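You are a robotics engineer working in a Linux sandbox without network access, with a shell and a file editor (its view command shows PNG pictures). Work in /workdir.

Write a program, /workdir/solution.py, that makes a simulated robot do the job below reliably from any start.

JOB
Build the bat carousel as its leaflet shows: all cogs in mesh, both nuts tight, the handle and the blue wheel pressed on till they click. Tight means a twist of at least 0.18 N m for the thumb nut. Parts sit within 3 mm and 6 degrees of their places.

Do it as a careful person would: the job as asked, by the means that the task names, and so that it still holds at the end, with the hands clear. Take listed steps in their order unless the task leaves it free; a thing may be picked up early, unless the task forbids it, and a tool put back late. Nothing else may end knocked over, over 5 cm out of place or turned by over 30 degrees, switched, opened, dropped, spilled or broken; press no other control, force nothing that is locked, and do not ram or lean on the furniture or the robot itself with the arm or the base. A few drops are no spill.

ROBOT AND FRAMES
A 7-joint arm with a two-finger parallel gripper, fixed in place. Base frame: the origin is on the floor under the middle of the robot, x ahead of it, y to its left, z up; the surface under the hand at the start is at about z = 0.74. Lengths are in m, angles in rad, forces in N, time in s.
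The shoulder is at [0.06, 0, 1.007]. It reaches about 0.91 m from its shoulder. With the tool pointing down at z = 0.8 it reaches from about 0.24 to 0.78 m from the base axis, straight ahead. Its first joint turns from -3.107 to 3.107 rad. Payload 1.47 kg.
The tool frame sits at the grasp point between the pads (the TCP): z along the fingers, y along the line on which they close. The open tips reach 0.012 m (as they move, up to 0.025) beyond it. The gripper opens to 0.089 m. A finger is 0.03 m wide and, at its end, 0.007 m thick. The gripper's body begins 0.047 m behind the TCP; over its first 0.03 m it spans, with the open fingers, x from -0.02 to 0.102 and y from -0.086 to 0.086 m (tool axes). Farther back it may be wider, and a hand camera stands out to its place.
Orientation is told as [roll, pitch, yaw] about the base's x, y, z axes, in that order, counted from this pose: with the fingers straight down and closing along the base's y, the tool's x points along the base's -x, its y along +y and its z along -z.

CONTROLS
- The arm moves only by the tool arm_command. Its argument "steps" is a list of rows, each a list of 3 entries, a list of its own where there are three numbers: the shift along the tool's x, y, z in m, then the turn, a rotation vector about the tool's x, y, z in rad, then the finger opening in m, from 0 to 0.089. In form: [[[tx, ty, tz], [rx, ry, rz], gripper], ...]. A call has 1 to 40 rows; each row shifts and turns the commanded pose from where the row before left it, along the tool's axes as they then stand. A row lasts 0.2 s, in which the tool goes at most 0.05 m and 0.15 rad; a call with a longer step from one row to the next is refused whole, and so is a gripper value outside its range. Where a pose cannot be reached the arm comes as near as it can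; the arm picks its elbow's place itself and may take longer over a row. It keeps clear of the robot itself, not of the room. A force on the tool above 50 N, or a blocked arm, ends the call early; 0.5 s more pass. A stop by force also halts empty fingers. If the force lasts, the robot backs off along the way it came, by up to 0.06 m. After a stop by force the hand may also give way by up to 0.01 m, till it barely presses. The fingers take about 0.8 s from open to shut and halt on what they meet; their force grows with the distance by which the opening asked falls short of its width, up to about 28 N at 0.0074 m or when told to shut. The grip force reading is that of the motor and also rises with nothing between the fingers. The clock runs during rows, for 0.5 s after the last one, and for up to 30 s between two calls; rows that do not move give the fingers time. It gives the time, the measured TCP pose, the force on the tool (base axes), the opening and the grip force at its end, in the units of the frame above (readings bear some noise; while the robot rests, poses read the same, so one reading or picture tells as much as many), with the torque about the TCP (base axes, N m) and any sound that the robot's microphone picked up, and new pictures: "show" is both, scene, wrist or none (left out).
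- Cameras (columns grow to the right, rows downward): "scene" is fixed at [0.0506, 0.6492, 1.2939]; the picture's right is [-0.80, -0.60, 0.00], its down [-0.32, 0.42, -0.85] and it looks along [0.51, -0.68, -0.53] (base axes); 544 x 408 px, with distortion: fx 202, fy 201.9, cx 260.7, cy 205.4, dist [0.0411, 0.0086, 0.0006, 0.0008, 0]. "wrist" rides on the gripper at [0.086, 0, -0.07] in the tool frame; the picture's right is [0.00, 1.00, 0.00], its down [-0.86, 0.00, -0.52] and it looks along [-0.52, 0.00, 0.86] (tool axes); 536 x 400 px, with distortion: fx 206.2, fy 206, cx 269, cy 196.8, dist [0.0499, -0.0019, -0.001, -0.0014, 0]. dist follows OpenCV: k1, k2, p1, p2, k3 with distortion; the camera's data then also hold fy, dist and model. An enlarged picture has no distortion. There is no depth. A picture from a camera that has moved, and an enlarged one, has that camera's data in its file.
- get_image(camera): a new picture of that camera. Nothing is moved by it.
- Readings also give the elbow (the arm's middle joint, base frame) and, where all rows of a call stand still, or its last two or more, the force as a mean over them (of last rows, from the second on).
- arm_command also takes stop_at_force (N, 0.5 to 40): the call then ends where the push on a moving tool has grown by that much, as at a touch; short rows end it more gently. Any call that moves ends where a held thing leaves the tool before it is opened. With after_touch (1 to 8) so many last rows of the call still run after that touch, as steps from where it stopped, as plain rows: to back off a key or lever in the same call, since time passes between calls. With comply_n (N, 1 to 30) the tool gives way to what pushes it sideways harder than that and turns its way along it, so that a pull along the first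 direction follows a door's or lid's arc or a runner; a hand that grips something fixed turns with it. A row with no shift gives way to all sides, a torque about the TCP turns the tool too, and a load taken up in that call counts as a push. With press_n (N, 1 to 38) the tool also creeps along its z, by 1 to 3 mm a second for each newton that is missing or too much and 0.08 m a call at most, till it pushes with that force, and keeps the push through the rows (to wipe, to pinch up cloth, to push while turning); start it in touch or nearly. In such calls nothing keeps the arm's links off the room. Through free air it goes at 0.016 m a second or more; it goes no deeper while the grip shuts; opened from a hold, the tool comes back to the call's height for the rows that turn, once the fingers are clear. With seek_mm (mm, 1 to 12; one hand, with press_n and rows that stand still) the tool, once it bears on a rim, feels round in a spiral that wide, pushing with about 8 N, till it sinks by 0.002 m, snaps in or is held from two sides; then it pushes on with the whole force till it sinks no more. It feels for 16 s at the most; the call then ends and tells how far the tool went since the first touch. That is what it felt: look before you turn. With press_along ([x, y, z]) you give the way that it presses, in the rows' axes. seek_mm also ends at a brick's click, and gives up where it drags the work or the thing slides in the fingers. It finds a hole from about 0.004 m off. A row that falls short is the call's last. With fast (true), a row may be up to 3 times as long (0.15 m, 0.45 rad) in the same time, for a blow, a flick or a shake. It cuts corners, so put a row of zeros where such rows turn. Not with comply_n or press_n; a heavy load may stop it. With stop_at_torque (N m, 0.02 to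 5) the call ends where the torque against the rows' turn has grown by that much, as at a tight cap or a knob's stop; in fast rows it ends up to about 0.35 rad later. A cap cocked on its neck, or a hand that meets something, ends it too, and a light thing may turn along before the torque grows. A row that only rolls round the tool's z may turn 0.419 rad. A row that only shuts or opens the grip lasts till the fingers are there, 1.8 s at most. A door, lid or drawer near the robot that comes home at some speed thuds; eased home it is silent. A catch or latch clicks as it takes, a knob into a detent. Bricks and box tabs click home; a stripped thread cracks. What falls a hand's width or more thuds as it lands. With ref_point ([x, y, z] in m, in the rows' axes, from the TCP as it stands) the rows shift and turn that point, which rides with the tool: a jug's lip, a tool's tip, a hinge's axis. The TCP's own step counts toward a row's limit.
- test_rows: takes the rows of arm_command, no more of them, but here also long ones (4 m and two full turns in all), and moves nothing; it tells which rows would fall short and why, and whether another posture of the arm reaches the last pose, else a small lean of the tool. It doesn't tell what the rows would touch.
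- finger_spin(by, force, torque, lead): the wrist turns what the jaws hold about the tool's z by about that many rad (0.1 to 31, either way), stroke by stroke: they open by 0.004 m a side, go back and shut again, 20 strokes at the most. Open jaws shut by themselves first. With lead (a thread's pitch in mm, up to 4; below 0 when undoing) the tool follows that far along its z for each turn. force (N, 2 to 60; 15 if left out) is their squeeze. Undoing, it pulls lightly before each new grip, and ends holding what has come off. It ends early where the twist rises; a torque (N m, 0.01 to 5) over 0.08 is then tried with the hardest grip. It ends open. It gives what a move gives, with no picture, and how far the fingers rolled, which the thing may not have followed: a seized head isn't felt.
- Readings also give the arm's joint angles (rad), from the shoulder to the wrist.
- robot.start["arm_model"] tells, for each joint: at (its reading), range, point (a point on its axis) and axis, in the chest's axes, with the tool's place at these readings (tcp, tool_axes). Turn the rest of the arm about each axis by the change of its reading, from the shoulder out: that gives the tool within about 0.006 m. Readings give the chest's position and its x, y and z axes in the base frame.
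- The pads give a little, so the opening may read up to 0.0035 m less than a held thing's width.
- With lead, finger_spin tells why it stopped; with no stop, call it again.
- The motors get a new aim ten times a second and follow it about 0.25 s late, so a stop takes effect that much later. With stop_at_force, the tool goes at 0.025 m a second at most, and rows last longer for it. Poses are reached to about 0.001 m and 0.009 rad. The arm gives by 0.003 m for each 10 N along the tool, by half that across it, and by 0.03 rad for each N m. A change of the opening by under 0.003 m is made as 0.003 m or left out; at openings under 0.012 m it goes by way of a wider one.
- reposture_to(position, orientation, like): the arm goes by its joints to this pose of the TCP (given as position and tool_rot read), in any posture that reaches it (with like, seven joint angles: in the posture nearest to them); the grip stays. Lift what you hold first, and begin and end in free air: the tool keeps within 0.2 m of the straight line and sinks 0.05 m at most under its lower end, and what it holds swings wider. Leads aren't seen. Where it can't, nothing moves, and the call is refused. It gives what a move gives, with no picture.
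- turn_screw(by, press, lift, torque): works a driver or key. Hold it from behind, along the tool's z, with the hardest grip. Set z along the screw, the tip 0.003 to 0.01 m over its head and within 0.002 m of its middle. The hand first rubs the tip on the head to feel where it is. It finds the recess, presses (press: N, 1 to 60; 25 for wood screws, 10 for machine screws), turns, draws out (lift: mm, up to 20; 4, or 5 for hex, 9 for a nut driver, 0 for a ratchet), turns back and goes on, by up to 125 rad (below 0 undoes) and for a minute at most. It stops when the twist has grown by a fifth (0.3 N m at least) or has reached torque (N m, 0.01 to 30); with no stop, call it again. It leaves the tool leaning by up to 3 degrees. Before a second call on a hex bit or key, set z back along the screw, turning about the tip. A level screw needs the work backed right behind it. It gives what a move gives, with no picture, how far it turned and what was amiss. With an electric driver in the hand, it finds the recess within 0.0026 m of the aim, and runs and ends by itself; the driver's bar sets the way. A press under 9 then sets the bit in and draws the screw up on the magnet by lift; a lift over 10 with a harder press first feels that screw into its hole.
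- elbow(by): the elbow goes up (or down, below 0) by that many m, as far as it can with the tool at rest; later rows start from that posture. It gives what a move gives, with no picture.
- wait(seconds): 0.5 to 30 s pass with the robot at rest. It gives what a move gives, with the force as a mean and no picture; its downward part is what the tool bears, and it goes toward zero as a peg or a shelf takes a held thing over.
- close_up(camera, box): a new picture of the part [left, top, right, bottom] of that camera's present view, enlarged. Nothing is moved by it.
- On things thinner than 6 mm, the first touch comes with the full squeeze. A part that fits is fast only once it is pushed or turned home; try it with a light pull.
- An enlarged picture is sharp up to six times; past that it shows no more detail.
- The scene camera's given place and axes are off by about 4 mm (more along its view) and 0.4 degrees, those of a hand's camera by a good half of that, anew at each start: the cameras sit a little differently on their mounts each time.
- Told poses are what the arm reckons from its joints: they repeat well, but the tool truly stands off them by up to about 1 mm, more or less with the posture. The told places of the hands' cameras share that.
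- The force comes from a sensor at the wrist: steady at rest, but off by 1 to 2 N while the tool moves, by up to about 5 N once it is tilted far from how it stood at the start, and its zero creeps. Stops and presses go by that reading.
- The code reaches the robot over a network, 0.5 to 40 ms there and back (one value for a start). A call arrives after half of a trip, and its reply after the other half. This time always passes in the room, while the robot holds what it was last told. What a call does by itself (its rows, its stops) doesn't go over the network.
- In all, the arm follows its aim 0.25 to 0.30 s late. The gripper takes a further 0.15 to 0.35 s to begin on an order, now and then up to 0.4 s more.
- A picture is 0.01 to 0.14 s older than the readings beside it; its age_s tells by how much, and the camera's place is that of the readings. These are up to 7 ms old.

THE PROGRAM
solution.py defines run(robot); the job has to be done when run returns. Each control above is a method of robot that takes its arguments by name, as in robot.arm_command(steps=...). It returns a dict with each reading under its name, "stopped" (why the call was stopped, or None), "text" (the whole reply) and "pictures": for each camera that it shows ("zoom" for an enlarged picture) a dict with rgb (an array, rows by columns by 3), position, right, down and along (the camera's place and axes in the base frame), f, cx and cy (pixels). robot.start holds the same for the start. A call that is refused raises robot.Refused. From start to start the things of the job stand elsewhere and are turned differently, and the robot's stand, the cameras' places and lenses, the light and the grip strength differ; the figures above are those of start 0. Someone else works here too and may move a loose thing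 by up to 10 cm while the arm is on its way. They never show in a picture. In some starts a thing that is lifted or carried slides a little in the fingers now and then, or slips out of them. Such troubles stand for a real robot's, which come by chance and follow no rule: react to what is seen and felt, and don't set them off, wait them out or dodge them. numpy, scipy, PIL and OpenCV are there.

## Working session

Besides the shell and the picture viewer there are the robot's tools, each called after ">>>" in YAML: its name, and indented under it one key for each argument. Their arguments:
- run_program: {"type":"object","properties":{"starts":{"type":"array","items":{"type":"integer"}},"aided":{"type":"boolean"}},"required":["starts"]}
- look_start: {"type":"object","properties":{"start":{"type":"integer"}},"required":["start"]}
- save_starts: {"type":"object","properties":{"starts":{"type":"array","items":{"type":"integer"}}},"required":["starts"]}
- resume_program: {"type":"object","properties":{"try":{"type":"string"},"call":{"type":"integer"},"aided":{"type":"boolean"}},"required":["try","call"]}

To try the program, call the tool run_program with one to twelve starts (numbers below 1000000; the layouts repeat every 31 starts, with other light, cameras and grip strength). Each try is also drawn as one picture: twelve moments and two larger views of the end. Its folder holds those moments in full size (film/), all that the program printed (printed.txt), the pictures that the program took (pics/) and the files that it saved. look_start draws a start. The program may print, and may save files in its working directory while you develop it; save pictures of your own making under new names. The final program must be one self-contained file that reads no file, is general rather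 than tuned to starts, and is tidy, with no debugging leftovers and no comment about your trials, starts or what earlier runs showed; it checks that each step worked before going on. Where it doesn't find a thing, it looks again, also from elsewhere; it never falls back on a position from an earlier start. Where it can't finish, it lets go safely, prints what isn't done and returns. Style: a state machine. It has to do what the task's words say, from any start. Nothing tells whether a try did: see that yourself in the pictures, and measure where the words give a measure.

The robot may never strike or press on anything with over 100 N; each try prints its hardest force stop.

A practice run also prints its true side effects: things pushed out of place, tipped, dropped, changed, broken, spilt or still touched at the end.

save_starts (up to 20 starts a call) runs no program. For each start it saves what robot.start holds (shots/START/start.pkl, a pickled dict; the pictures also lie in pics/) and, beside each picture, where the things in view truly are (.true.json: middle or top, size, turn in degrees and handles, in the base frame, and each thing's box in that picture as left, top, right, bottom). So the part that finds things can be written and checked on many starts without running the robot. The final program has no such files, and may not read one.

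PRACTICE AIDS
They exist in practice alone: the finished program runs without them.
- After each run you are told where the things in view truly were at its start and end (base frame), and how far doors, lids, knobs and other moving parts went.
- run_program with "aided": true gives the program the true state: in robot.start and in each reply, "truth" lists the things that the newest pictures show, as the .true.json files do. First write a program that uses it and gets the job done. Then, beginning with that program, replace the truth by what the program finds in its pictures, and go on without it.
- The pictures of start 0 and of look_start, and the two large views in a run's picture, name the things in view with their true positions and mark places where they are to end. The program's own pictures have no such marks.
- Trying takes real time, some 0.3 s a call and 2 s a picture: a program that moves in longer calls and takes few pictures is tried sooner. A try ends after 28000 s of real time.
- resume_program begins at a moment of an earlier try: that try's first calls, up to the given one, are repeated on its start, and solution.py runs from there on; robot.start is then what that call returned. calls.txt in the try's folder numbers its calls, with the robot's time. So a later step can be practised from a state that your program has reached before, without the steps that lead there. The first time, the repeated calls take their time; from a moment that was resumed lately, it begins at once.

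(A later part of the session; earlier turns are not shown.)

```bash
cd /workdir && cat src/20_arm.py src/25_world.py src/30_vision.py
```

```text
# ---------------------------------------------------------------- the arm

CAMERA_MOUNT = Pose((0.0857, 0.0, -0.0703), turn(Y * -31.2 * DEG) @ turn(Z * 90 * DEG))
WIDE_OPEN = 0.089


def tip_reach(opening):
    """How far the finger tips stand beyond the TCP; they swing on links 55 mm long."""
    return math.sqrt(0.055 ** 2 - ((opening - 0.0179) / 2) ** 2) - 0.030


def tool_axes(heading, lean=(0, 0, 0)):
    """The tool turned about the vertical, then leaned by a rotation vector."""
    return turn(lean) @ turn(Z * heading) @ DOWN


class Kinematics:
    """The arm's joints, to tell which poses it reaches with its elbow up."""

    def __init__(self, start):
        model = start["arm_model"]
        chest = Pose(start["chest position"], np.array(start["chest axes"]).T)
        self.at = np.array(model["at"])
        self.low, self.high = np.array(model["range"]).T + [[0.12], [-0.12]]
        self.low[3] = 0.6               # short of the stretched elbow
        self.points = chest(model["point"])
        self.axes = unit(np.array(model["axis"]) @ chest.R.T)
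        self.tool = Pose(chest(model["tcp"]), turn(turn_of(chest.R @ np.array(model["tool_axes"]).T)))
        self.shoulder = self.points[0]

    def bearing(self, point):
        return math.atan2(point[1] - self.shoulder[1], point[0] - self.shoulder[0])

    def forward(self, joints):
        """The tool's pose, and each joint's point and axis."""
        R, t, points, axes = np.eye(3), np.zeros(3), [], []
        for step, point, axis in zip(turn(self.axes * (joints - self.at)[:, None]), self.points, self.axes):
            points.append(R @ point + t)
            axes.append(R @ axis)
            R, t = R @ step, t + R @ (point - step @ point)
        return Pose(t, R) @ self.tool, np.array(points), np.array(axes)

    def solve(self, goal, joints=None):
        """Joint angles for a tool pose, or None."""
        if joints is None:
            joints = np.array([self.bearing(goal.p), 0.2, 0, 1.8, 0, 1.2, 0])
            left = self.forward(joints)[0].R.T @ goal.R
            joints[6] = math.atan2(left[1, 0] - left[0, 1], left[0, 0] + left[1, 1])
        ease = np.array([1, 1, 0.2, 1, 1, 1, 1])
        for _ in range(25):
            joints = np.clip(joints, self.low, self.high)
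            pose, points, axes = self.forward(joints)
            error = np.r_[goal.p - pose.p, 0.3 * turn_of(goal.R @ pose.R.T)]
            if np.linalg.norm(error) < 0.3 * MM:
                return joints
            jacobian = np.r_[np.cross(axes, pose.p - points).T, 0.3 * axes.T] * ease
            step = ease * (jacobian.T @ np.linalg.solve(jacobian @ jacobian.T + 1e-4 * np.eye(6), error))
            joints = joints + step * min(1, 0.5 / np.abs(step).max())
        return None


class Arm:
    """Moves the tool through poses given in the base frame."""

    def __init__(self, robot):
        self.robot = robot
        self.kinematics = Kinematics(robot.start)
        self.reply = robot.start
        self.error = Pose()             # from the tool's pose as read to its pose as the camera has it
        self.aim = self.pose
        self.opening = min(self.gap, WIDE_OPEN)

    @property
    def reading(self):
        return Pose(self.reply["position"], Rotation.from_euler("xyz", self.reply["tool_rot"]).as_matrix() @ DOWN)

    @property
    def pose(self):
        return self.reading @ self.error

    @property
    def gap(self):
        return self.reply["finger_gap"]

    @property
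    def force(self):
        return np.array(self.reply["force"])

    @property
    def joints(self):
        return np.array(self.reply["joint angles"])

    def stands_at(self, pose):
        """Correct the readings by the tool's pose in a picture."""
        self.aim = self.aim @ self.pose.inverse() @ pose
        self.error = self.reading.inverse() @ pose

    def call(self, control, **arguments):
        """Any control that moves; afterwards the arm aims at where it stands."""
        self.reply = getattr(self.robot, control)(**arguments)
        self.aim = self.pose
        return self.reply

    def between(self, start, goal, step=0.04):
        """Poses from start to goal, round the base; the tool turns the way that the last joint allows."""
        def polar(pose):
            bearing = self.kinematics.bearing(pose.p)
            axes = turn(-Z * bearing) @ pose.R
            lean = swing(-Z, axes[:, 2])
            flat = lean.T @ axes @ DOWN
            reach = math.dist(pose.p[:2], self.kinematics.shoulder[:2])
            return np.r_[bearing, reach, pose.p[2], turn_of(lean), math.atan2(-flat[1, 0], -flat[0, 0])]

        def cartesian(v):
            about = turn(Z * v[0])
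            place = self.kinematics.shoulder * [1, 1, 0] + about @ [v[1], 0, v[2]]
            return Pose(place, about @ tool_axes(v[6] + math.pi, v[3:6]))

        a, b = polar(start), polar(goal)
        way = math.hypot((b[0] - a[0]) * max(a[1], b[1]), *(b - a)[1:3])
        turning = abs(b[6] - a[6] + b[0] - a[0]) + math.dist(a[3:6], b[3:6]) + abs(b[0] - a[0])
        count = max(1, math.ceil(way / step), math.ceil(turning / 0.14))
        return [cartesian(v) for v in np.linspace(a, b, count + 1)[1:]]

    def follow(self, poses, opening=None, **options):
        """Go through the poses, a row each. Tells whether the arm got to the end without a stop."""
        if opening is not None:
            self.opening = float(np.clip(opening, 0, WIDE_OPEN))
        for first in range(0, len(poses), 40):
            rows, last = [], self.aim
            for pose in poses[first:first + 40]:
                step = last.inverse() @ pose
                rows.append([step.p.tolist(), turn_of(step.R).tolist(), self.opening])
                last = pose
            self.call("arm_command", steps=rows, **options)
            if self.reply["stopped"] or "out of reach" in self.reply["text"]:
                return False
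            if "press_n" not in options:
                self.aim = last
        return True

    def glide(self, poses, opening=None):
        """Go through the poses in free air, come to rest, and learn how far the arm stands off its aim."""
        first, before, last = self.aim, ([self.aim] + poses)[-2], poses[-1]
        ease = [blend(before, last, share) for share in (0.6, 0.9)] if math.dist(before.p, last.p) > 5 * MM else []
        if not self.follow(poses[:-1] + ease + [last] * 3, opening):
            return False
        self.aim = blend(last, self.pose, 1.0 if math.dist(first.p, last.p) > 0.07 else 0.5)
        return True

    def line(self, goal, step):
        """Poses on the straight way to a goal nearby."""
        count = math.ceil(max(math.dist(self.aim.p, goal.p) / step, turned(self.aim, goal) / 0.1, 1))
        return [blend(self.aim, goal, (k + 1) / count) for k in range(count)]

    def press(self, force, poses=None, **options):
        """Push down with a force, standing still or going through the poses."""
        self.follow(poses or [self.aim] * 2, press_n=force, press_along=(-Z @ self.aim.R).tolist(), **options)

    def set_opening(self, opening):
        self.follow([self.aim] * 2, opening)

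    def reposture(self, goal):
        """Go to a pose by the joints, into the elbow-up posture."""
        joints = self.kinematics.solve(goal)
        like = {} if joints is None else {"like": joints.tolist()}
        orientation = Rotation.from_matrix(goal.R @ DOWN).as_euler("xyz")
        self.call("reposture_to", position=goal.p.tolist(), orientation=orientation.tolist(), **like)


# ---------------------------------------------------------------- keeping clear of things

def boxes(rows):
    """Low and high corners, in m, of boxes given as (x0, x1, y0, y1, z0, z1) in mm."""
    return np.array(rows, float).reshape(-1, 3, 2).transpose(0, 2, 1) * MM


def clearance(points, corners):
    """The least distance from the points to the boxes."""
    if len(points) == 0:
        return 1.0
    outside = np.maximum(np.maximum(corners[:, :1] - points, points - corners[:, 1:]), 0)
    return math.sqrt(np.einsum("ijk,ijk->ij", outside, outside).min())


class Hand:
    """The fingers, the gripper, its camera and the wrist as boxes in the tool frame."""

    def __init__(self, opening):
        g, t = opening / 2 / MM, tip_reach(opening) / MM
        finger = [(-16, 16, g, g + 6.5, t - 38, t), (-8, 8, g + 3, g + 13.5, t - 45, t - 8),
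                  (-14, 14, g + 2, g + 17, t - 60, t - 39), (-8, 8, g + 2, g + 30, t - 70, t - 48),
                  (-8, 8, g + 2, g + 48, t - 85, t - 55)]
        fingers = finger + [(x0, x1, -y1, -y0, z0, z1) for x0, x1, y0, y1, z0, z1 in finger]
        body = [(-22, 32, -52, 52, -130, -44), (-62, -22, -18, 18, -130, -78), (32, 74, -20, 20, -115, -80),
                (72, 110, -22, 22, -105, -60), (-50, 50, -50, 50, -300, -100)]
        self.boxes = boxes(fingers + body)
        self.corners = np.concatenate([list(itertools.product(*box.T)) for box in self.boxes])
        self.hull = self.corners[ConvexHull(self.corners).vertices]
        self.screen = Mesh([block(*box) for box in fingers + body[:1]], 50.0)
        self.points = np.concatenate([Mesh([block(*box) for box in group], spacing).points
                                      for group, spacing in ((fingers, 12.0), (body, 40.0))] + [self.corners])

    @staticmethod
    @functools.cache
    def of_size(millimetres):
        return Hand(millimetres * MM)

    @staticmethod
    def at(opening):
        return Hand.of_size(round(min(opening, WIDE_OPEN) / MM))


class World:
    """The board, what stands on it and round it."""

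    SLABS = boxes([(-2000, 2000, -2000, 2000, -200, TABLE_TOP), (-330, 330, -75, 225, -200, BOARD_TOP),
                   (-124.2, 124.2, -49.5, 49.5, -200, 0)])
    SHEET = boxes([(-214, 214, -2, 305, -150, 2)])
    POSTS = np.concatenate([PLINTH.surface(3 * MM), FIXTURES.surface(3 * MM)])
    POSTS = POSTS[np.abs(POSTS[:, 2]) > 0.5 * MM]

    def __init__(self, site):
        self.site = site
        self.leaflet = site @ Pose((0, 0.245, TABLE_TOP * MM), turn(X * LEAFLET_LEAN))
        self.clutter = np.zeros((0, 3))
        self.things = []

    def level(self, height):
        return self.site.p[2] + height * MM

    def floor(self, points):
        """The height of the table, the board or the plinth at points."""
        p = self.site.local(points)[..., None, :2]
        under = np.all((p > self.SLABS[:, 0, :2]) & (p < self.SLABS[:, 1, :2]), -1)
        return self.site.p[2] + np.where(under, self.SLABS[:, 1, 2], TABLE_TOP * MM).max(-1)

    def cloud(self, without=None):
        """Points on all that stands in the way."""
        clouds = [thing.cloud for thing in self.things if thing is not without]
        return np.concatenate(clouds + [self.site(self.POSTS), self.clutter])

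    def screens(self, without=None):
        """What may hide a thing from the camera."""
        return [(thing.mesh, thing.pose) for thing in self.things if thing is not without] \
            + [(PLINTH, self.site), (FIXTURES, self.site)]

    def is_scenery(self, eye, point):
        """Whether what is seen at a point is the leaflet or clutter, or lies off the table's working area."""
        x, y, _ = self.site.local(point)
        behind = self.leaflet.local([point + unit(point - eye) * 0.03])
        return (abs(x) > 0.6 or not -0.33 < y < 0.42 or LEAFLET.hides(behind, self.leaflet.local(eye))[0]
                or np.linalg.norm(self.clutter - point, axis=1).min(initial=1) < 0.014)

    def is_taken(self, point):
        """Whether a point lies on a known thing or a post."""
        clouds = [thing.cloud for thing in self.things] + [self.site(self.POSTS[self.POSTS[:, 2] > 0])]
        return np.linalg.norm((np.concatenate(clouds) - point)[:, :2], axis=1).min() < 5 * MM

    def can_rest(self, thing):
        """Whether a thing could lie like that: borne by something, and not sunk into it."""
        cloud = thing.cloud
        height = cloud[:, 2] - self.floor(cloud)
        borne = height.min() < 3 * MM or cKDTree(self.cloud()).query(cloud)[0].min() < 3 * MM
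        apart = all(math.dist(thing.middle, other.middle) > 8 * MM for other in self.things)
        return borne and apart and np.mean(height < -3 * MM) < 0.06

    def is_free(self, tool, hand, cloud, margin, load=None):
        """Whether the hand, and a box of load in it, keep the margin to everything."""
        corners, points = hand.boxes, hand.points
        if load is not None:
            corners = np.concatenate([corners, load[None]])
            points = np.concatenate([points, list(itertools.product(*load.T))])
        points = tool(points)
        low = points[points[:, 2] < self.site.p[2] + margin]
        if clearance(self.site.local(low), self.SLABS) < min(margin, 2 * MM if load is None else 1):
            return False
        if clearance(self.leaflet.local(points), self.SHEET) < margin + 3 * MM:
            return False
        near = tool.local(cloud[cloud[:, 2] > points[:, 2].min() - margin])
        near = near[np.all((near > corners[:, 0].min(0) - margin) & (near < corners[:, 1].max(0) + margin), 1)]
        return clearance(near, corners) >= margin


# ---------------------------------------------------------------- seeing

class View:
    """An enlarged picture of the hand camera, with the camera's corrected place."""

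    def __init__(self, picture, lens, screens=()):
        axes = np.c_[picture["right"], picture["down"], picture["along"]]
        self.told = Pose(picture["position"], turn(turn_of(axes)))
        self.camera = self.told @ lens
        self.tool = self.told @ CAMERA_MOUNT.inverse()
        self.f, self.centre = picture["f"], np.array([picture["cx"], picture["cy"]])
        self.rgb = np.asarray(picture["rgb"], np.uint8)
        self.size = np.array(self.rgb.shape[1::-1])
        self.screens = list(screens)    # (mesh, pose) of things that may stand in the way
        self.slopes = self.slope_tensor(self.rgb, 1.1)

    @staticmethod
    def slope_tensor(rgb, blur):
        """Products of the gradients of brightness and of two colour differences, in units of their grain."""
        r, g, b = np.moveaxis(np.log(cv2.GaussianBlur(rgb.astype(np.float32), (0, 0), blur) + 25), 2, 0)
        tensor = np.zeros(r.shape + (3,), np.float32)
        for channel, floor in (((r + g + b) / 3, 0.004), (r - g, 0.002), ((r + g) / 2 - b, 0.003)):
            gy, gx = np.gradient(channel)
            grain = max(floor, 1.5 * np.median(np.hypot(gx, gy)))
            tensor += np.dstack([gx * gx, gx * gy, gy * gy]) / grain ** 2
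        return tensor

    def project(self, points):
        q = self.camera.local(points)
        return q[..., :2] / np.maximum(q[..., 2:], 1e-3) * self.f + self.centre

    def rays(self, pixels):
        q = (np.asarray(pixels, float) - self.centre) / self.f
        return np.concatenate([q, np.ones(q.shape[:-1] + (1,))], -1) @ self.camera.R.T

    def on_level(self, pixels, z):
        rays = self.rays(pixels)
        return self.camera.p + rays * (z - self.camera.p[2]) / np.minimum(rays[..., 2:], -1e-3)

    def pixel_size(self, point):
        return max(self.camera.local(point)[2], 0.03) / self.f

    def edges(self, mesh, pose, most=None, screened=True):
        """A thing's edge points in sight: places, pixels, normals in the picture, weights, outline flags."""
        index, outline = mesh.edges(pose.local(self.camera.p), most)
        points = pose(mesh.points[index])
        pixels = self.project(points)
        keep = np.all((pixels > 4) & (pixels < self.size - 5), 1)
        for screen, place in self.screens if screened else ():
            keep[keep] = ~screen.hides(place.local(points[keep]), place.local(self.camera.p))
        index, outline, points, pixels = index[keep], outline[keep], points[keep], pixels[keep]
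        along = self.project(points + mesh.tangents[index] @ pose.R.T * 0.1 * MM) - pixels
        seen = np.linalg.norm(along, axis=1) * self.pixel_size(pose(mesh.middle)) / (0.1 * MM)
        weights = mesh.lengths[index] / MM * np.minimum(seen, 1) * np.where(outline, 1, 0.5)
        return points, pixels, unit(along)[:, ::-1] * [1, -1], weights, outline

    def peaks(self, pixels, normals, reach):
        """The three likeliest edges across each model edge: offsets in pixels and strengths from 0 to 1."""
        steps = np.arange(-reach - 1, reach + 2, dtype=np.float32)
        spots = (pixels[:, None] + steps[:, None] * normals[:, None]).astype(np.float32)
        xx, xy, yy = np.moveaxis(cv2.remap(self.slopes, spots[..., 0], spots[..., 1], cv2.INTER_LINEAR), 2, 0)
        across = edge_strength(xx, xy, yy, normals[:, :1], normals[:, 1:])
        before, here, after = across[:, :-2], across[:, 1:-1], across[:, 2:]
        strength = np.where((here > before) & (here >= after), saturate(here), 0)
        offset = steps[1:-1] + 0.5 * (before - after) / np.minimum(before - 2 * here + after, -1e-3)
        best = np.argsort(-strength * np.exp(-(steps[1:-1] / (1.2 * reach)) ** 2), 1)[:, :3]
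        return np.take_along_axis(offset, best, 1), np.take_along_axis(strength, best, 1)


def edge_strength(xx, xy, yy, nx, ny):
    across = xx * nx * nx + 2 * xy * nx * ny + yy * ny * ny
    return np.sqrt(np.maximum(across - 3 * (xx + yy - across), 0))


def saturate(strength):
    excess = np.maximum(strength - 1.2, 0)
    return excess / (excess + 1.5)


def measure_edges(view, mesh, pose, reach):
    """For each edge point: how it moves with a shift and a turn of the thing, and the edges found near it."""
    points, pixels, normals, weights, _ = view.edges(mesh, pose)
    if len(points) == 0:
        return np.zeros((0, 3)), np.zeros((0, 3)), np.zeros((0, 3)), np.zeros((0, 3)), np.zeros(0), np.zeros(0)
    q = view.camera.local(points)
    size = q[:, 2] / view.f
    offsets, strengths = view.peaks(pixels, normals, max(3, math.ceil(reach / np.median(size))))
    ways = np.c_[normals, -np.sum(normals * q[:, :2], 1) / q[:, 2]] @ view.camera.R.T
    return points, ways, offsets * size[:, None], strengths, weights, size


def solve_edges(jacobian, offsets, strengths, weights, size, reach, stiffness, pull):
    """The step that best brings the model's edges onto those found, held back by a prior."""
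    step = np.zeros(jacobian.shape[1])
    for spread in np.geomspace(0.6, 0.25, 5) * reach:
        spread = np.maximum(spread, 0.8 * size)[:, None]
        likely = strengths * np.exp(-0.5 * ((offsets - (jacobian @ step)[:, None]) / spread) ** 2)
        total = likely.sum(1)
        target = (likely * offsets).sum(1) / (total + 1e-12)
        trust = weights * total / (total + 0.15) / (9 * spread[:, 0] ** 2)
        weighted = jacobian.T * trust
        step = np.linalg.solve(weighted @ jacobian + stiffness, weighted @ target + stiffness @ pull)
    return step


def fit(views, mesh, pose, reaches=(3, 1.5, 0.8, 0.5), slack=(10, 10, 10, 30, 30, 30), axes=np.eye(3)):
    """Refine a thing's pose on the edges in the views.

    reaches: how far to look for edges in each round, in mm. slack: how far the pose may be off,
    in mm along and degrees about the given axes.
    """
    prior, frame = pose, np.kron(np.eye(2), axes)
    stiffness = frame @ np.diag((np.array(slack) * np.repeat([MM, DEG], 3)) ** -2.0) @ frame.T
    for reach in reaches:
        middle = pose(mesh.middle)
        points, ways, *found = map(np.concatenate, zip(*(measure_edges(v, mesh, pose, reach * MM) for v in views)))
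        pull = np.r_[prior(mesh.middle) - middle, turn_of(prior.R @ pose.R.T)]
        step = solve_edges(np.c_[ways, np.cross(points - middle, ways)], *found, reach * MM, stiffness, pull)
        R = turn(step[3:]) @ pose.R
        pose = Pose(middle + step[:3] - R @ mesh.middle, R)
    return pose


def match(views, mesh, pose):
    """The share of a thing's edges that the views bear out, and their length in mm."""
    _, _, offsets, strengths, weights, size = map(
        np.concatenate, zip(*(measure_edges(view, mesh, pose, 0.5 * MM) for view in views)))
    spread = np.maximum(0.3 * MM, 1.2 * size)[:, None]
    found = (strengths * np.exp(-0.5 * (offsets / spread) ** 2)).max(1, initial=0)
    return found @ weights / (weights.sum() + 1e-9), weights.sum()


def calibrate(views, mesh, pose, lens):
    """Fit the pose of a thing seen from many sides together with the camera's error on its mount."""
    stiffness = np.diag(np.repeat([20 * MM, 10 * DEG, 4 * MM, 0.5 * DEG], 3) ** -2.0)
    for reach in (6, 5, 4, 3, 2, 1.5, 1, 0.6, 0.4):
        blocks = []
        for view in views:
            view.camera = camera = view.told @ lens
            points, ways, *found = measure_edges(view, mesh, pose, reach * MM)
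            own = np.c_[ways, np.cross(points - pose.p, ways)]
            mount = np.c_[ways @ camera.R, np.cross(points - camera.p, ways) @ camera.R]
            blocks.append([np.c_[own, -mount]] + found)
        pull = np.r_[np.zeros(6), -lens.p, -turn_of(lens.R)]
        step = solve_edges(*map(np.concatenate, zip(*blocks)), reach * MM, stiffness, pull)
        pose = Pose(pose.p + step[:3], turn(step[3:6]) @ pose.R)
        lens = lens @ Pose(step[6:9], turn(step[9:]))
    for view in views:
        view.camera = view.told @ lens
    return pose, lens


class EdgeMaps:
    """A view's edges on a coarse grid, by direction, for trying a thing in many places at once."""

    def __init__(self, view, point, cell, reach):
        self.view, self.span = view, math.ceil(reach / cell)
        self.scale = min(1.0, view.pixel_size(point) / cell)
        small = cv2.resize(view.rgb, None, fx=self.scale, fy=self.scale, interpolation=cv2.INTER_AREA)
        xx, xy, yy = np.moveaxis(View.slope_tensor(small, 0.7), 2, 0)
        maps = []
        for a in np.arange(8) * math.pi / 8:
            found = saturate(edge_strength(xx, xy, yy, math.cos(a), math.sin(a)) / 2)
            found = cv2.GaussianBlur(cv2.dilate(found, np.ones((2, 2))), (0, 0), 0.8)
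            maps.append(np.pad(found - 0.25, self.span + 1))
        self.windows = np.lib.stride_tricks.sliding_window_view(np.array(maps), (2 * self.span + 1,) * 2, (1, 2))

    def cells(self, point, places):
        """Where in a score table the thing lands when it is moved from point to each place."""
        shift = np.round((self.view.project(places) - self.view.project(point)) * self.scale).astype(int)
        x, y = np.clip(shift + self.span, 0, 2 * self.span).T
        return y * (2 * self.span + 1) + x

    def scores(self, mesh, pose):
        _, pixels, normals, weights, _ = self.view.edges(mesh, pose, screened=False)
        x, y = np.round(pixels * self.scale).astype(int).T + 1
        way = np.round(np.arctan2(normals[:, 1], normals[:, 0]) * 8 / math.pi).astype(int) % 8
        return weights.astype(np.float32) @ self.windows[way, y, x].reshape(len(x), -1) if len(x) else 0


def search(views, mesh, attitudes, point, levels, reach=22 * MM, cell=0.9 * MM, keep=6):
    """The likeliest poses of a thing whose middle is near point and whose foot is between two levels."""
    maps = [EdgeMaps(view, point, cell, 1.5 * reach) for view in views]
    steps = np.arange(-reach, reach + 1e-6, 1.3 * cell)
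    heights = np.arange(levels[0], levels[1] + mesh.radius, 1.3 * cell)
    x, y, z = np.meshgrid(point[0] + steps, point[1] + steps, heights, indexing="ij")
    places = np.stack([x, y, z], -1)
    cells = [m.cells(point, places.reshape(-1, 3)).reshape(x.shape) for m in maps]
    found = []
    for R in attitudes:
        foot = heights + ((mesh.corners - mesh.middle) @ R[2]).min()
        layers = np.flatnonzero((foot > levels[0] - cell) & (foot < levels[1] + cell))
        pose = Pose(point - R @ mesh.middle, R)
        tables = [(m.scores(mesh, pose), c[:, :, layers]) for m, c in zip(maps, cells)]
        total = sum(table[c] if np.ndim(table) else 0.0 * c for table, c in tables)
        i, j, k = np.unravel_index(total.argmax(), total.shape)
        found.append((total[i, j, k], Pose(places[i, j, layers[k]] - R @ mesh.middle, R)))
    best = []
    for _, pose in sorted(found, key=lambda item: -item[0]):
        if len(best) < keep and all(np.linalg.norm(turn_of(pose.R @ other.R.T)) > 8 * DEG for other in best):
            best.append(pose)
    return best
```

```bash
cd /workdir && cat src/35_plan.py src/40_eye.py
```

```text
# ---------------------------------------------------------------- planning grips and ways

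class Trouble(Exception):
    """Something didn't go as planned."""


# Where the pads may close on a part: the width there, the ends of the line that they touch (x and z, in mm),
# the direction of closing, the turns about the part's axis that are as good (in degrees), and a price.
ROUND = np.arange(0, 360, 15)
HUB, SHAFT = (15.9, (0, 8), (0, 22), Y, ROUND), (9.9, (0, 22), (0, 50), Y, ROUND)
GRIPS = {
    "orange cog": [(*SHAFT, 0), (*HUB, 0.3)],
    "purple cog": [(*SHAFT, 0), (*HUB, 0.3)],
    "white cog": [(*HUB, 0)],
    "green cog": [(*HUB, 0)],
    "spacer": [(17.9, (0, 0), (0, 25), Y, ROUND, 0)] + [(24.8, (-9, 12.5), (9, 12.5), Z * w, [0], 1) for w in (1, -1)],
    "bridge": [(21.9, (0, 0), (0, 8), Y, [0, 180], 0)],
    "nut": [(26.9, (0, 4.8), (0, 13.8), Y, ROUND[1::2], 0)] + [(13.8, (-8, 7), (8, 7), Z * w, [0], 1) for w in (1, -1)],
    "handle": [(width, start, end, way * w, spins, price) for w in (1, -1) for width, start, end, way, spins, price in (
        (17.8, (0, 0), (0, 14), Y, [0], 0), (38.3, (10.25, 6), (10.25, 14), X, [-7, 0, 7], 1),
        (13.9, (-8, 7), (8, 7), Z, [0], 1), (29.8, (18.5, 15), (27.5, 15), Z, [0], 1.5))],
    "wheel": [(57.5, (0, 23.2), (0, 37.8), Y, ROUND + 7.5, 0), (16, (0, 0), (0, 23), Y, ROUND, 1)],
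    "bat": [(6, (0, 20), (0, 32), Y, [0, 180], 0), (6, (0, 15), (0, 29), X, [0, 180], 1.5)],
}
PITCHES = np.r_[np.arange(-60, 61, 7.5), np.arange(75, 181, 15), np.arange(-165, -60, 15)]
DEPTHS, SIDES = np.r_[np.arange(-4, 14, 1.2), np.arange(14, 30, 2)], (-10, -5, 0, 5, 10)
HOVER = 45 * MM


@dataclasses.dataclass
class Plan:
    """How a part is to be taken, and where it goes."""
    hold: Pose                          # the tool in the part's frame
    width: float
    opening: float
    place: Pose
    cost: float


@functools.cache
def holds(kind):
    """Every way of holding a part: the tool's places and axes in its frame, the widths and the prices."""
    places, axes, widths, costs = [], [], [], []
    for width, start, end, closing, ways, price in GRIPS[kind]:
        hand, tip = Hand.at((width + 4) * MM), tip_reach(width * MM)
        line = np.linspace(start, end, 40) @ [X, Z] * MM
        down = unit(line[0] - line[-1])
        spins = turn(Z * np.array(ways)[:, None] * DEG)
        for pitch, depth, side in itertools.product(PITCHES, DEPTHS, SIDES):
            R = np.c_[np.cross(closing, down), closing, down] @ turn(Y * pitch * DEG)
            hold = Pose(line.mean(0) - R @ (side * MM, 0, tip - depth * MM), R)
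            across, _, along = hold.local(line).T
            touch = math.dist(start, end) * np.mean((np.abs(across) < 14 * MM) & (along < tip) & (along > tip - 33 * MM))
            if touch > 3.5 and clearance(hold.local(CLOUDS[kind]), hand.boxes) > 1.4 * MM:
                cost = price + 0.3 * max(0, 9 - touch) + 0.04 * max(0, 24 - touch) + 0.03 * abs(side)
                places.append(line.mean(0) + spins @ (hold.p - line.mean(0)))
                axes.append(spins @ R)
                widths += [width * MM] * len(ways)
                costs += [cost + 0.01 * abs(depth - 10)] * len(ways)
    return np.concatenate(places), np.concatenate(axes), np.array(widths), np.array(costs)


class Planner:
    def __init__(self, arm, world):
        self.arm, self.world, self.kinematics = arm, world, arm.kinematics
        self.barred = []                # tool poses at which taking a part has failed

    def awkwardness(self, places, axes):
        """A price for each of many tool poses; infinite for those that are plainly out of reach."""
        out = unit((places - self.kinematics.shoulder) * [1, 1, 0])
        lean = np.arccos(np.clip(-axes[:, 2, 2], -1, 1)) / DEG
        outward = np.sum(axes[:, :, 2] * out, 1)
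        flat = axes[:, :2, 0] + axes[:, 1::-1, 1] * [-1, 1]
        twist = np.arccos(np.clip(np.sum(unit(flat) * out[:, :2], 1), -1, 1))
        wrist = np.linalg.norm(places - 0.247 * axes[:, :, 2] - self.kinematics.shoulder, axis=1)
        cost = 0.015 * lean + 0.0004 * lean ** 2 + 0.1 * twist + 0.5 * np.maximum(0, -outward)
        return np.where((lean < 68) & (twist < 2.8) & (wrist < 0.725), cost, np.inf)

    def reaches(self, poses):
        """Whether the arm gets through the poses, clear of its limits, its own body and a straight wrist."""
        joints = None
        for pose in poses:
            joints = self.kinematics.solve(pose, joints)
            if joints is None or abs(joints[6]) > 2.75 or joints[5] < 0.3:
                return False
            hand = pose(Hand.at(WIDE_OPEN).points) - self.kinematics.shoulder
            if np.linalg.norm(hand[:, :2], axis=1).min() < 0.16:
                return False
        return True

    def suits(self, tool, openings, cloud, margin, rise):
        """Whether the hand can work at a pose with these openings, and rise from there."""
        return (all(self.world.is_free(tool, Hand.at(opening), cloud, margin) for opening in openings)
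                and self.reaches([tool, tool.shifted(Z * rise)]))

    def stances(self, kind, poses):
        """For each hold, the hand's least lean on the part in any of the poses; infinite where it meets the floor."""
        offsets, axes, widths, _ = holds(kind)
        around = np.array([(x, y, 0) for x in (-20, 20) for y in (-20, 20)]) * MM
        grounds = [np.r_[pose.R[2], pose.p[2] - self.world.floor(pose.p + around).min()] for pose in poses]
        leans = np.full(len(widths), np.inf)
        for *up, height in np.unique(np.round(grounds, 4), axis=0):
            ups, lowest = up @ axes, offsets @ up + height
            for width in np.unique(widths):
                lowest[widths == width] += (ups[widths == width] @ Hand.at(width).hull.T).min(1)
            leans = np.minimum(leans, np.where(lowest > MM, np.arccos(np.clip(-ups[:, 2], -1, 1)) / DEG, np.inf))
        return leans

    def transfer(self, thing, places, margin, most_lean, rise):
        """The best plan that takes a thing to one of the places, given with their prices, or None."""
        offsets, axes, widths, costs = holds(thing.kind)
        cloud = self.world.cloud(without=thing)
        places_p = np.array([place.p for place, _ in places])
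        places_R = np.array([place.R for place, _ in places])
        prices = np.array([price for _, price in places])
        leans = self.stances(thing.kind, [place for place, _ in places])
        tools_p, tools_R = thing.pose(offsets), thing.pose.R @ axes
        costs = costs + self.awkwardness(tools_p, tools_R) + 0.02 * leans + 0.0004 * leans ** 2
        costs[(leans > most_lean) | np.isinf(self.stances(thing.kind, [thing.pose]))] = np.inf
        for tool in self.barred:
            costs += 2.0 * ((np.linalg.norm(tools_p - tool.p, axis=1) < 0.02) & (np.sum(tools_R * tool.R, (1, 2)) > 2.8))
        verdicts = {}

        def suits(tool, *openings, margin, rise):
            key = (*np.round(tool.p / MM), *np.round(tool.R.ravel() * 8), *openings)
            if key not in verdicts:
                verdicts[key] = self.suits(tool, openings, cloud, margin, rise)
            return verdicts[key]

        for index in np.argsort(costs):
            if costs[index] == np.inf or len(verdicts) > 2500:
                break
            hold, width = Pose(offsets[index], axes[index]), widths[index]
            opening = width + 2 * margin + 4 * MM
            if not suits(thing.pose @ hold, width, opening, margin=margin, rise=HOVER + 10 * MM):
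                continue
            extra = prices + self.awkwardness(places_p + places_R @ hold.p, places_R @ hold.R)
            for k in np.argsort(extra)[:np.isfinite(extra).sum()]:
                if suits(places[k][0] @ hold, width, width + 6 * MM, margin=1.5 * MM, rise=rise):
                    return Plan(hold, width, opening, places[k][0], costs[index] + extra[k])
        return None

    def best_transfer(self, thing, places, most_lean, rise):
        """Weigh plans with more room round the fingers against plainer ones with less."""
        best = None
        for margin, price in ((5 * MM, 0), (2.5 * MM, 0.5), (1.2 * MM, 1.5)):
            plan = places and self.transfer(thing, places, margin, most_lean, rise)
            if plan and (best is None or plan.cost + price < best.cost):
                best = dataclasses.replace(plan, cost=plan.cost + price)
            if best and best.cost < 1.5 + price:
                break
        return best

    def free_spots(self, thing):
        """Level spots with room for the hand, where a part can be set down to be taken anew; the best first."""
        tree = cKDTree(np.concatenate([self.world.cloud(without=thing), self.world.site(PLINTH.points)])[:, :2])
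        spots = []
        for x, y in itertools.product(range(-280, 281, 20), (-165, -145, -125, -30, -10, 10, 30, 50, 70)):
            point = self.world.site(np.array([x, y, 0]) * MM)
            point[2] = self.world.floor(point)
            room = tree.query(point[:2])[0] - thing.mesh.radius
            reach = math.dist(point[:2], self.kinematics.shoulder[:2])
            if room > 25 * MM and point[2] < self.world.level(-1):
                cost = 30 * max(0, 0.075 - room) + 5 * abs(reach - 0.52) + math.dist(point, thing.middle)
                spots.append((cost, point))
        chosen = []
        for _, point in sorted(spots, key=lambda spot: spot[0]):
            if all(math.dist(point, other) > 0.08 for other in chosen):
                chosen.append(point)
        return chosen[:3]

    def way(self, goal, opening, held=None, load=None):
        """Poses that lead to a goal: up, across above everything, and down."""
        def raised(pose, level):
            out = (pose.p - self.kinematics.shoulder) * [1, 1, 0]
            rise = max(0, level - pose.p[2])
            return pose.shifted(Z * rise - unit(out) * (0.35 * rise if np.linalg.norm(out) > 0.64 else 0))

        start, hand, cloud = self.arm.aim, Hand.at(opening), self.world.cloud(without=held)
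        for level in np.arange(min(start.p[2], goal.p[2]), 1.1, 0.015):
            up, over = raised(start, level), raised(goal, level)
            across = self.arm.between(up, over)
            ends = [self.arm.between(a, b, 0.03) if math.dist(a.p, b.p) > MM else []
                    for a, b in ((start, up), (over, goal))]
            if (all(self.world.is_free(pose, hand, cloud, 18 * MM, load) for pose in [up] + across)
                    and self.reaches((ends[0] + across + ends[1])[1:])):
                return ends[0] + across + ends[1]
        raise Trouble("no free way for the arm")


# ---------------------------------------------------------------- finding things

# Each part's colours, as ranges of the log ratios red/green and green/blue and of log brightness,
# all less those of the board; the area in mm² that it shows from above; its middle's height in mm.
GREY = [(-0.36, -0.15, -0.55, -0.21, -0.5, 9)]
YELLOW = [(-0.4, 0.2, 0.27, 9, -1.2, 9), (-0.4, -0.16, -0.06, 9, 0, 9)]
BLACK = [(-0.5, 0.3, -0.6, 0.4, -9, -0.7)]
LOOKS = {
    "bridge": (BLACK + [(-0.4, -0.12, -0.6, -0.2, -9, 0.2)], 5500, 12),
    "wheel": ([(-9, -0.2, -9, -0.6, -2, 9)], 2700, 30),
    "bat": (BLACK, 330, 25),
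    "orange cog": ([(0.24, 9, 0, 9, -2, 9)], 1900, 10),
    "purple cog": ([(-0.15, 9, -9, -0.6, -2, 9)], 1200, 12),
    "green cog": ([(-9, -0.5, -0.02, 9, -2, 9)], 1400, 8),
    "handle": (YELLOW, 700, 9),
    "nut": (YELLOW, 620, 10),
    "white cog": (GREY, 750, 10),
    "spacer": (GREY, 260, 20),
}


def tints(rgb):
    r, g, b = np.moveaxis(np.log(cv2.GaussianBlur(rgb.astype(np.float32), (0, 0), 0.8) + 8), 2, 0)
    return np.dstack([r - g, g - b, g])


def tinted(picture, ranges):
    """The mask of a picture of tints that lies in any of the ranges."""
    masks = [cv2.inRange(picture, bounds[::2], bounds[1::2]) for bounds in np.array(ranges, float)]
    return np.maximum.reduce(masks)


def sample(view, picture, points):
    """Which points a view shows, and the picture's values there."""
    pixels = np.round(view.project(points)).astype(int)
    shown = np.all((pixels >= 0) & (pixels < view.size), -1)
    return shown, picture[pixels[shown, 1], pixels[shown, 0]]


def evidence(views, mesh, pose):
    share, length = match(views, mesh, pose)
    return (share - 0.25) * length


def best_fit(views, mesh, starts, *settings):
    """Fit from several first guesses, and keep the pose that explains most edges."""
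    return max((fit(views, mesh, start, *settings) for start in starts), key=lambda p: evidence(views, mesh, p))


def levelled(views, mesh, pose):
    """The same pose set level, if it is nearly so and the views allow it."""
    up = pose.R[:, np.abs(pose.R[2]).argmax()]
    R = swing(up * np.sign(up[2]), Z) @ pose.R
    if np.linalg.norm(turn_of(R @ pose.R.T)) > 14 * DEG:
        return pose
    level = fit(views, mesh, Pose(pose(mesh.middle) - R @ mesh.middle, R), (2, 1, 0.5), (5, 5, 5, 0.02, 0.02, 10))
    return level if evidence(views, mesh, level) > 0.88 * evidence(views, mesh, pose) else pose


def squared(views, kind, pose):
    """The same pose; for a cog with a shaft, turned by whole teeth till its square top matches too."""
    if kind not in SHAFTS.values():
        return pose
    poses = [pose.spun(wrap(k * PERIODS[kind], 90) * DEG) for k in range(TEETH[kind] // 4)]
    tops = [fit(views, SQUARE, start, (1, 0.5), (0.5, 0.5, 0.5, 0.1, 0.1, 0.1)) for start in poses]
    scores = [match(views, SQUARE, top)[0] for top in tops]
    note("   square", np.array(scores))
    return poses[np.argmax(scores)]


@functools.cache
def attitudes(kind, most_tilt):
    """The ways that a part may lie, tilted by up to so many degrees."""
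    spin, step = (1.5, 90) if kind == "bridge" else (20, 20) if PERIODS[kind] > 40 else (14, 15)
    spins = np.linspace(0, PERIODS[kind], round(PERIODS[kind] / spin) if kind != "nut" else 1, endpoint=False)
    found = []
    for tilt in np.linspace(0, 180, 2 * round(90 / step) + 1):
        count = max(1, round(360 * math.sin(tilt * DEG) / step))
        for way in np.arange(count) * 2 * math.pi / count if tilt <= most_tilt else ():
            lean = turn(np.array([math.cos(way), math.sin(way), 0]) * tilt * DEG)
            found += [lean @ turn(Z * a * DEG) for a in spins]
    return found


class Survey:
    """Pictures of a stretch of the table from above."""

    def __init__(self, views):
        self.views = views
        self.tints = [tints(view.rgb) for view in views]

    def plinth_guesses(self, level):
        """Poses of the reddish patches of about the plinth's size, the likeliest first."""
        cell = 2.5 * MM
        x, y = np.meshgrid(np.arange(0.2, 0.95, cell), np.arange(-0.6, 0.7, cell), indexing="ij")
        grid = np.stack([x, y, np.full(x.shape, level)], -1)
        total, count = np.zeros(grid.shape), np.zeros(x.shape)
        for view, picture in zip(self.views, self.tints):
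            shown, values = sample(view, picture, grid)
            total[shown] += values
            count[shown] += 1
        colour = total / np.maximum(count, 1)[..., None]
        redness = colour[..., 0] - 0.85 * colour[..., 1]
        wood = np.median(redness[(count > 0) & (colour[..., 0] > 0)])
        mask = ((count > 0) & (redness > wood + 0.09)).astype(np.uint8)
        mask = cv2.morphologyEx(cv2.morphologyEx(mask, cv2.MORPH_CLOSE, np.ones((5, 5))), cv2.MORPH_OPEN, np.ones((13, 13)))
        guesses = []
        for contour in cv2.findContours(mask, cv2.RETR_EXTERNAL, cv2.CHAIN_APPROX_SIMPLE)[0]:
            corners = cv2.boxPoints(cv2.minAreaRect(contour))[:, ::-1] * cell + grid[0, 0, :2]
            short, long = sorted(np.diff(corners[:3], axis=0), key=np.linalg.norm)
            misfit = abs(np.linalg.norm(long) - 0.25) + abs(np.linalg.norm(short) - 0.1)
            heading = math.atan2(long[1], long[0]) + (math.pi if long[1] > 0 else 0)
            guesses.append((misfit, Pose(np.r_[corners.mean(0), level], turn(Z * heading))))
        return [pose for misfit, pose in sorted(guesses, key=lambda item: item[0]) if misfit < 0.08]

    def board_tint(self, site):
        x, y = np.meshgrid(np.arange(-320, 320, 10), np.arange(-70, 220, 10))
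        points = site(np.stack([x, y, np.full(x.shape, BOARD_TOP)], -1) * MM)
        values = [sample(view, picture, points)[1] for view, picture in zip(self.views, self.tints)]
        return np.median(np.concatenate(values), 0)

    def leaflet(self, site):
        starts = [site @ Pose(np.array([x, y, TABLE_TOP]) * MM, turn(X * LEAFLET_LEAN))
                  for x in (-40, -15, 15, 40) for y in (245, 260, 275, 290)]
        views = [view for view in self.views if len(view.edges(LEAFLET, starts[5])[0]) > 20]
        return best_fit(views, LEAFLET, starts, (12, 8, 5, 3, 2), (40, 40, 0.1, 0.05, 0.05, 4))

    def clutter(self, world, board):
        """Points on large pale things, such as a cloth, beside the board."""
        points = []
        for view, picture in zip(self.views, self.tints):
            mask = cv2.morphologyEx(tinted(picture - board, GREY), cv2.MORPH_CLOSE, np.ones((15, 15)))
            mask = cv2.morphologyEx(mask, cv2.MORPH_OPEN, np.ones((55, 55)))
            points.append(view.on_level(np.argwhere(mask[::8, ::8])[:, ::-1] * 8, world.level(TABLE_TOP + 25)))
        x, y, _ = world.site.local(np.concatenate(points)).T
        cells = np.unique(np.round(np.c_[x, y][(np.abs(x) > 0.335) & (np.abs(x) < 0.55) & (y < 0.2)] * 100), axis=0)
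        return world.site(np.concatenate([np.c_[cells * 10, np.full(len(cells), TABLE_TOP + height)]
                                          for height in (15, 35, 55)]) * MM)

    def sightings(self, kind, world, board):
        """Where patches of a part's colour and size lie on their own, the likeliest first."""
        ranges, area, height = LOOKS[kind]
        level, spots = world.level(BOARD_TOP - 3 + height), []
        known = [thing.pose(thing.mesh.corners) for thing in world.things if LOOKS[thing.kind][0][0] == ranges[0]]
        for view, picture in zip(self.views, self.tints):
            mask = cv2.morphologyEx(tinted(picture - board, ranges), cv2.MORPH_CLOSE, np.ones((5, 5)))
            for corners in known:
                outline = cv2.convexHull(view.project(corners).clip(-1e4, 1e4).astype(np.int32))
                cv2.polylines(cv2.fillConvexPoly(mask, outline, 0), [outline], True, 0, 9)
            mask = cv2.morphologyEx(mask, cv2.MORPH_OPEN, np.ones((3, 3)))
            _, _, stats, centres = cv2.connectedComponentsWithStats(mask)
            for (x, y, w, h, pixels), centre in zip(stats[1:], centres[1:]):
                point, ray = view.on_level(centre, level), unit(view.rays(centre))
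                seen = pixels * (view.pixel_size(point) / MM) ** 2 * (ray @ view.camera.axis)
                around = np.count_nonzero(mask[max(0, y - 20):y + h + 20, max(0, x - 20):x + w + 20])
                cut = min(x, y) == 0 or x + w == view.size[0] or y + h == view.size[1]
                score = min(seen / area, area / seen) * pixels / around * (0.6 if cut else 1)
                if score > 0.06 and not world.is_scenery(view.camera.p, point):
                    spots.append((score, point))
        found = []
        while spots:
            middle = max(spots, key=lambda spot: spot[0])[1]
            group = [spot for spot in spots if math.dist(spot[1], middle) < 0.022]
            spots = [spot for spot in spots if math.dist(spot[1], middle) >= 0.022]
            scores = np.array([score for score, _ in group])
            found.append((scores.max() + 0.1 * scores.sum(), scores @ [point for _, point in group] / scores.sum()))
        return [point for _, point in sorted(found, key=lambda item: -item[0] * (0.2 if world.is_taken(item[1]) else 1))]


class Eye:
    """Takes enlarged pictures with the hand camera."""

    def __init__(self, arm):
        picture = arm.robot.start["pictures"]["wrist"]
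        self.arm, self.lens = arm, Pose()
        self.f, self.centre = picture["f"], np.array([picture["cx"], picture["cy"]])
        self.size, self.bulge = np.array(picture["rgb"].shape[1::-1]), picture["dist"][0]

    def frame(self, box, screens=()):
        picture = self.arm.robot.close_up(camera="wrist", box=[int(side) for side in box])["pictures"]["zoom"]
        view = View(picture, self.lens, screens)
        view.screens.append((Hand.at(self.arm.gap).screen, view.tool))
        self.arm.stands_at(view.tool)
        return view

    def look(self, point, radius, screens=()):
        """A picture of all that lies within a radius of a point."""
        q = (self.arm.pose @ CAMERA_MOUNT @ self.lens).local(point)
        depth = max(q[2], 0.03)
        spot = q[:2] / depth
        middle = spot * (1 + self.bulge * spot @ spot) * self.f + self.centre
        half = np.clip(radius * self.f / depth * math.sqrt(1 + spot @ spot), 34, self.size[1] / 2 - 2)
        half = half * self.size / self.size[1]
        middle = np.clip(middle, half, self.size - half)
        return self.frame(np.r_[middle - half, middle + half], screens)

    def strip(self):
        """Two pictures that together show what lies ahead of the fingers."""
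        width, height = self.size
        return [self.frame((left * width, 0.01 * height, (left + 0.5) * width, 0.51 * height))
                for left in (0.055, 0.445)]
```

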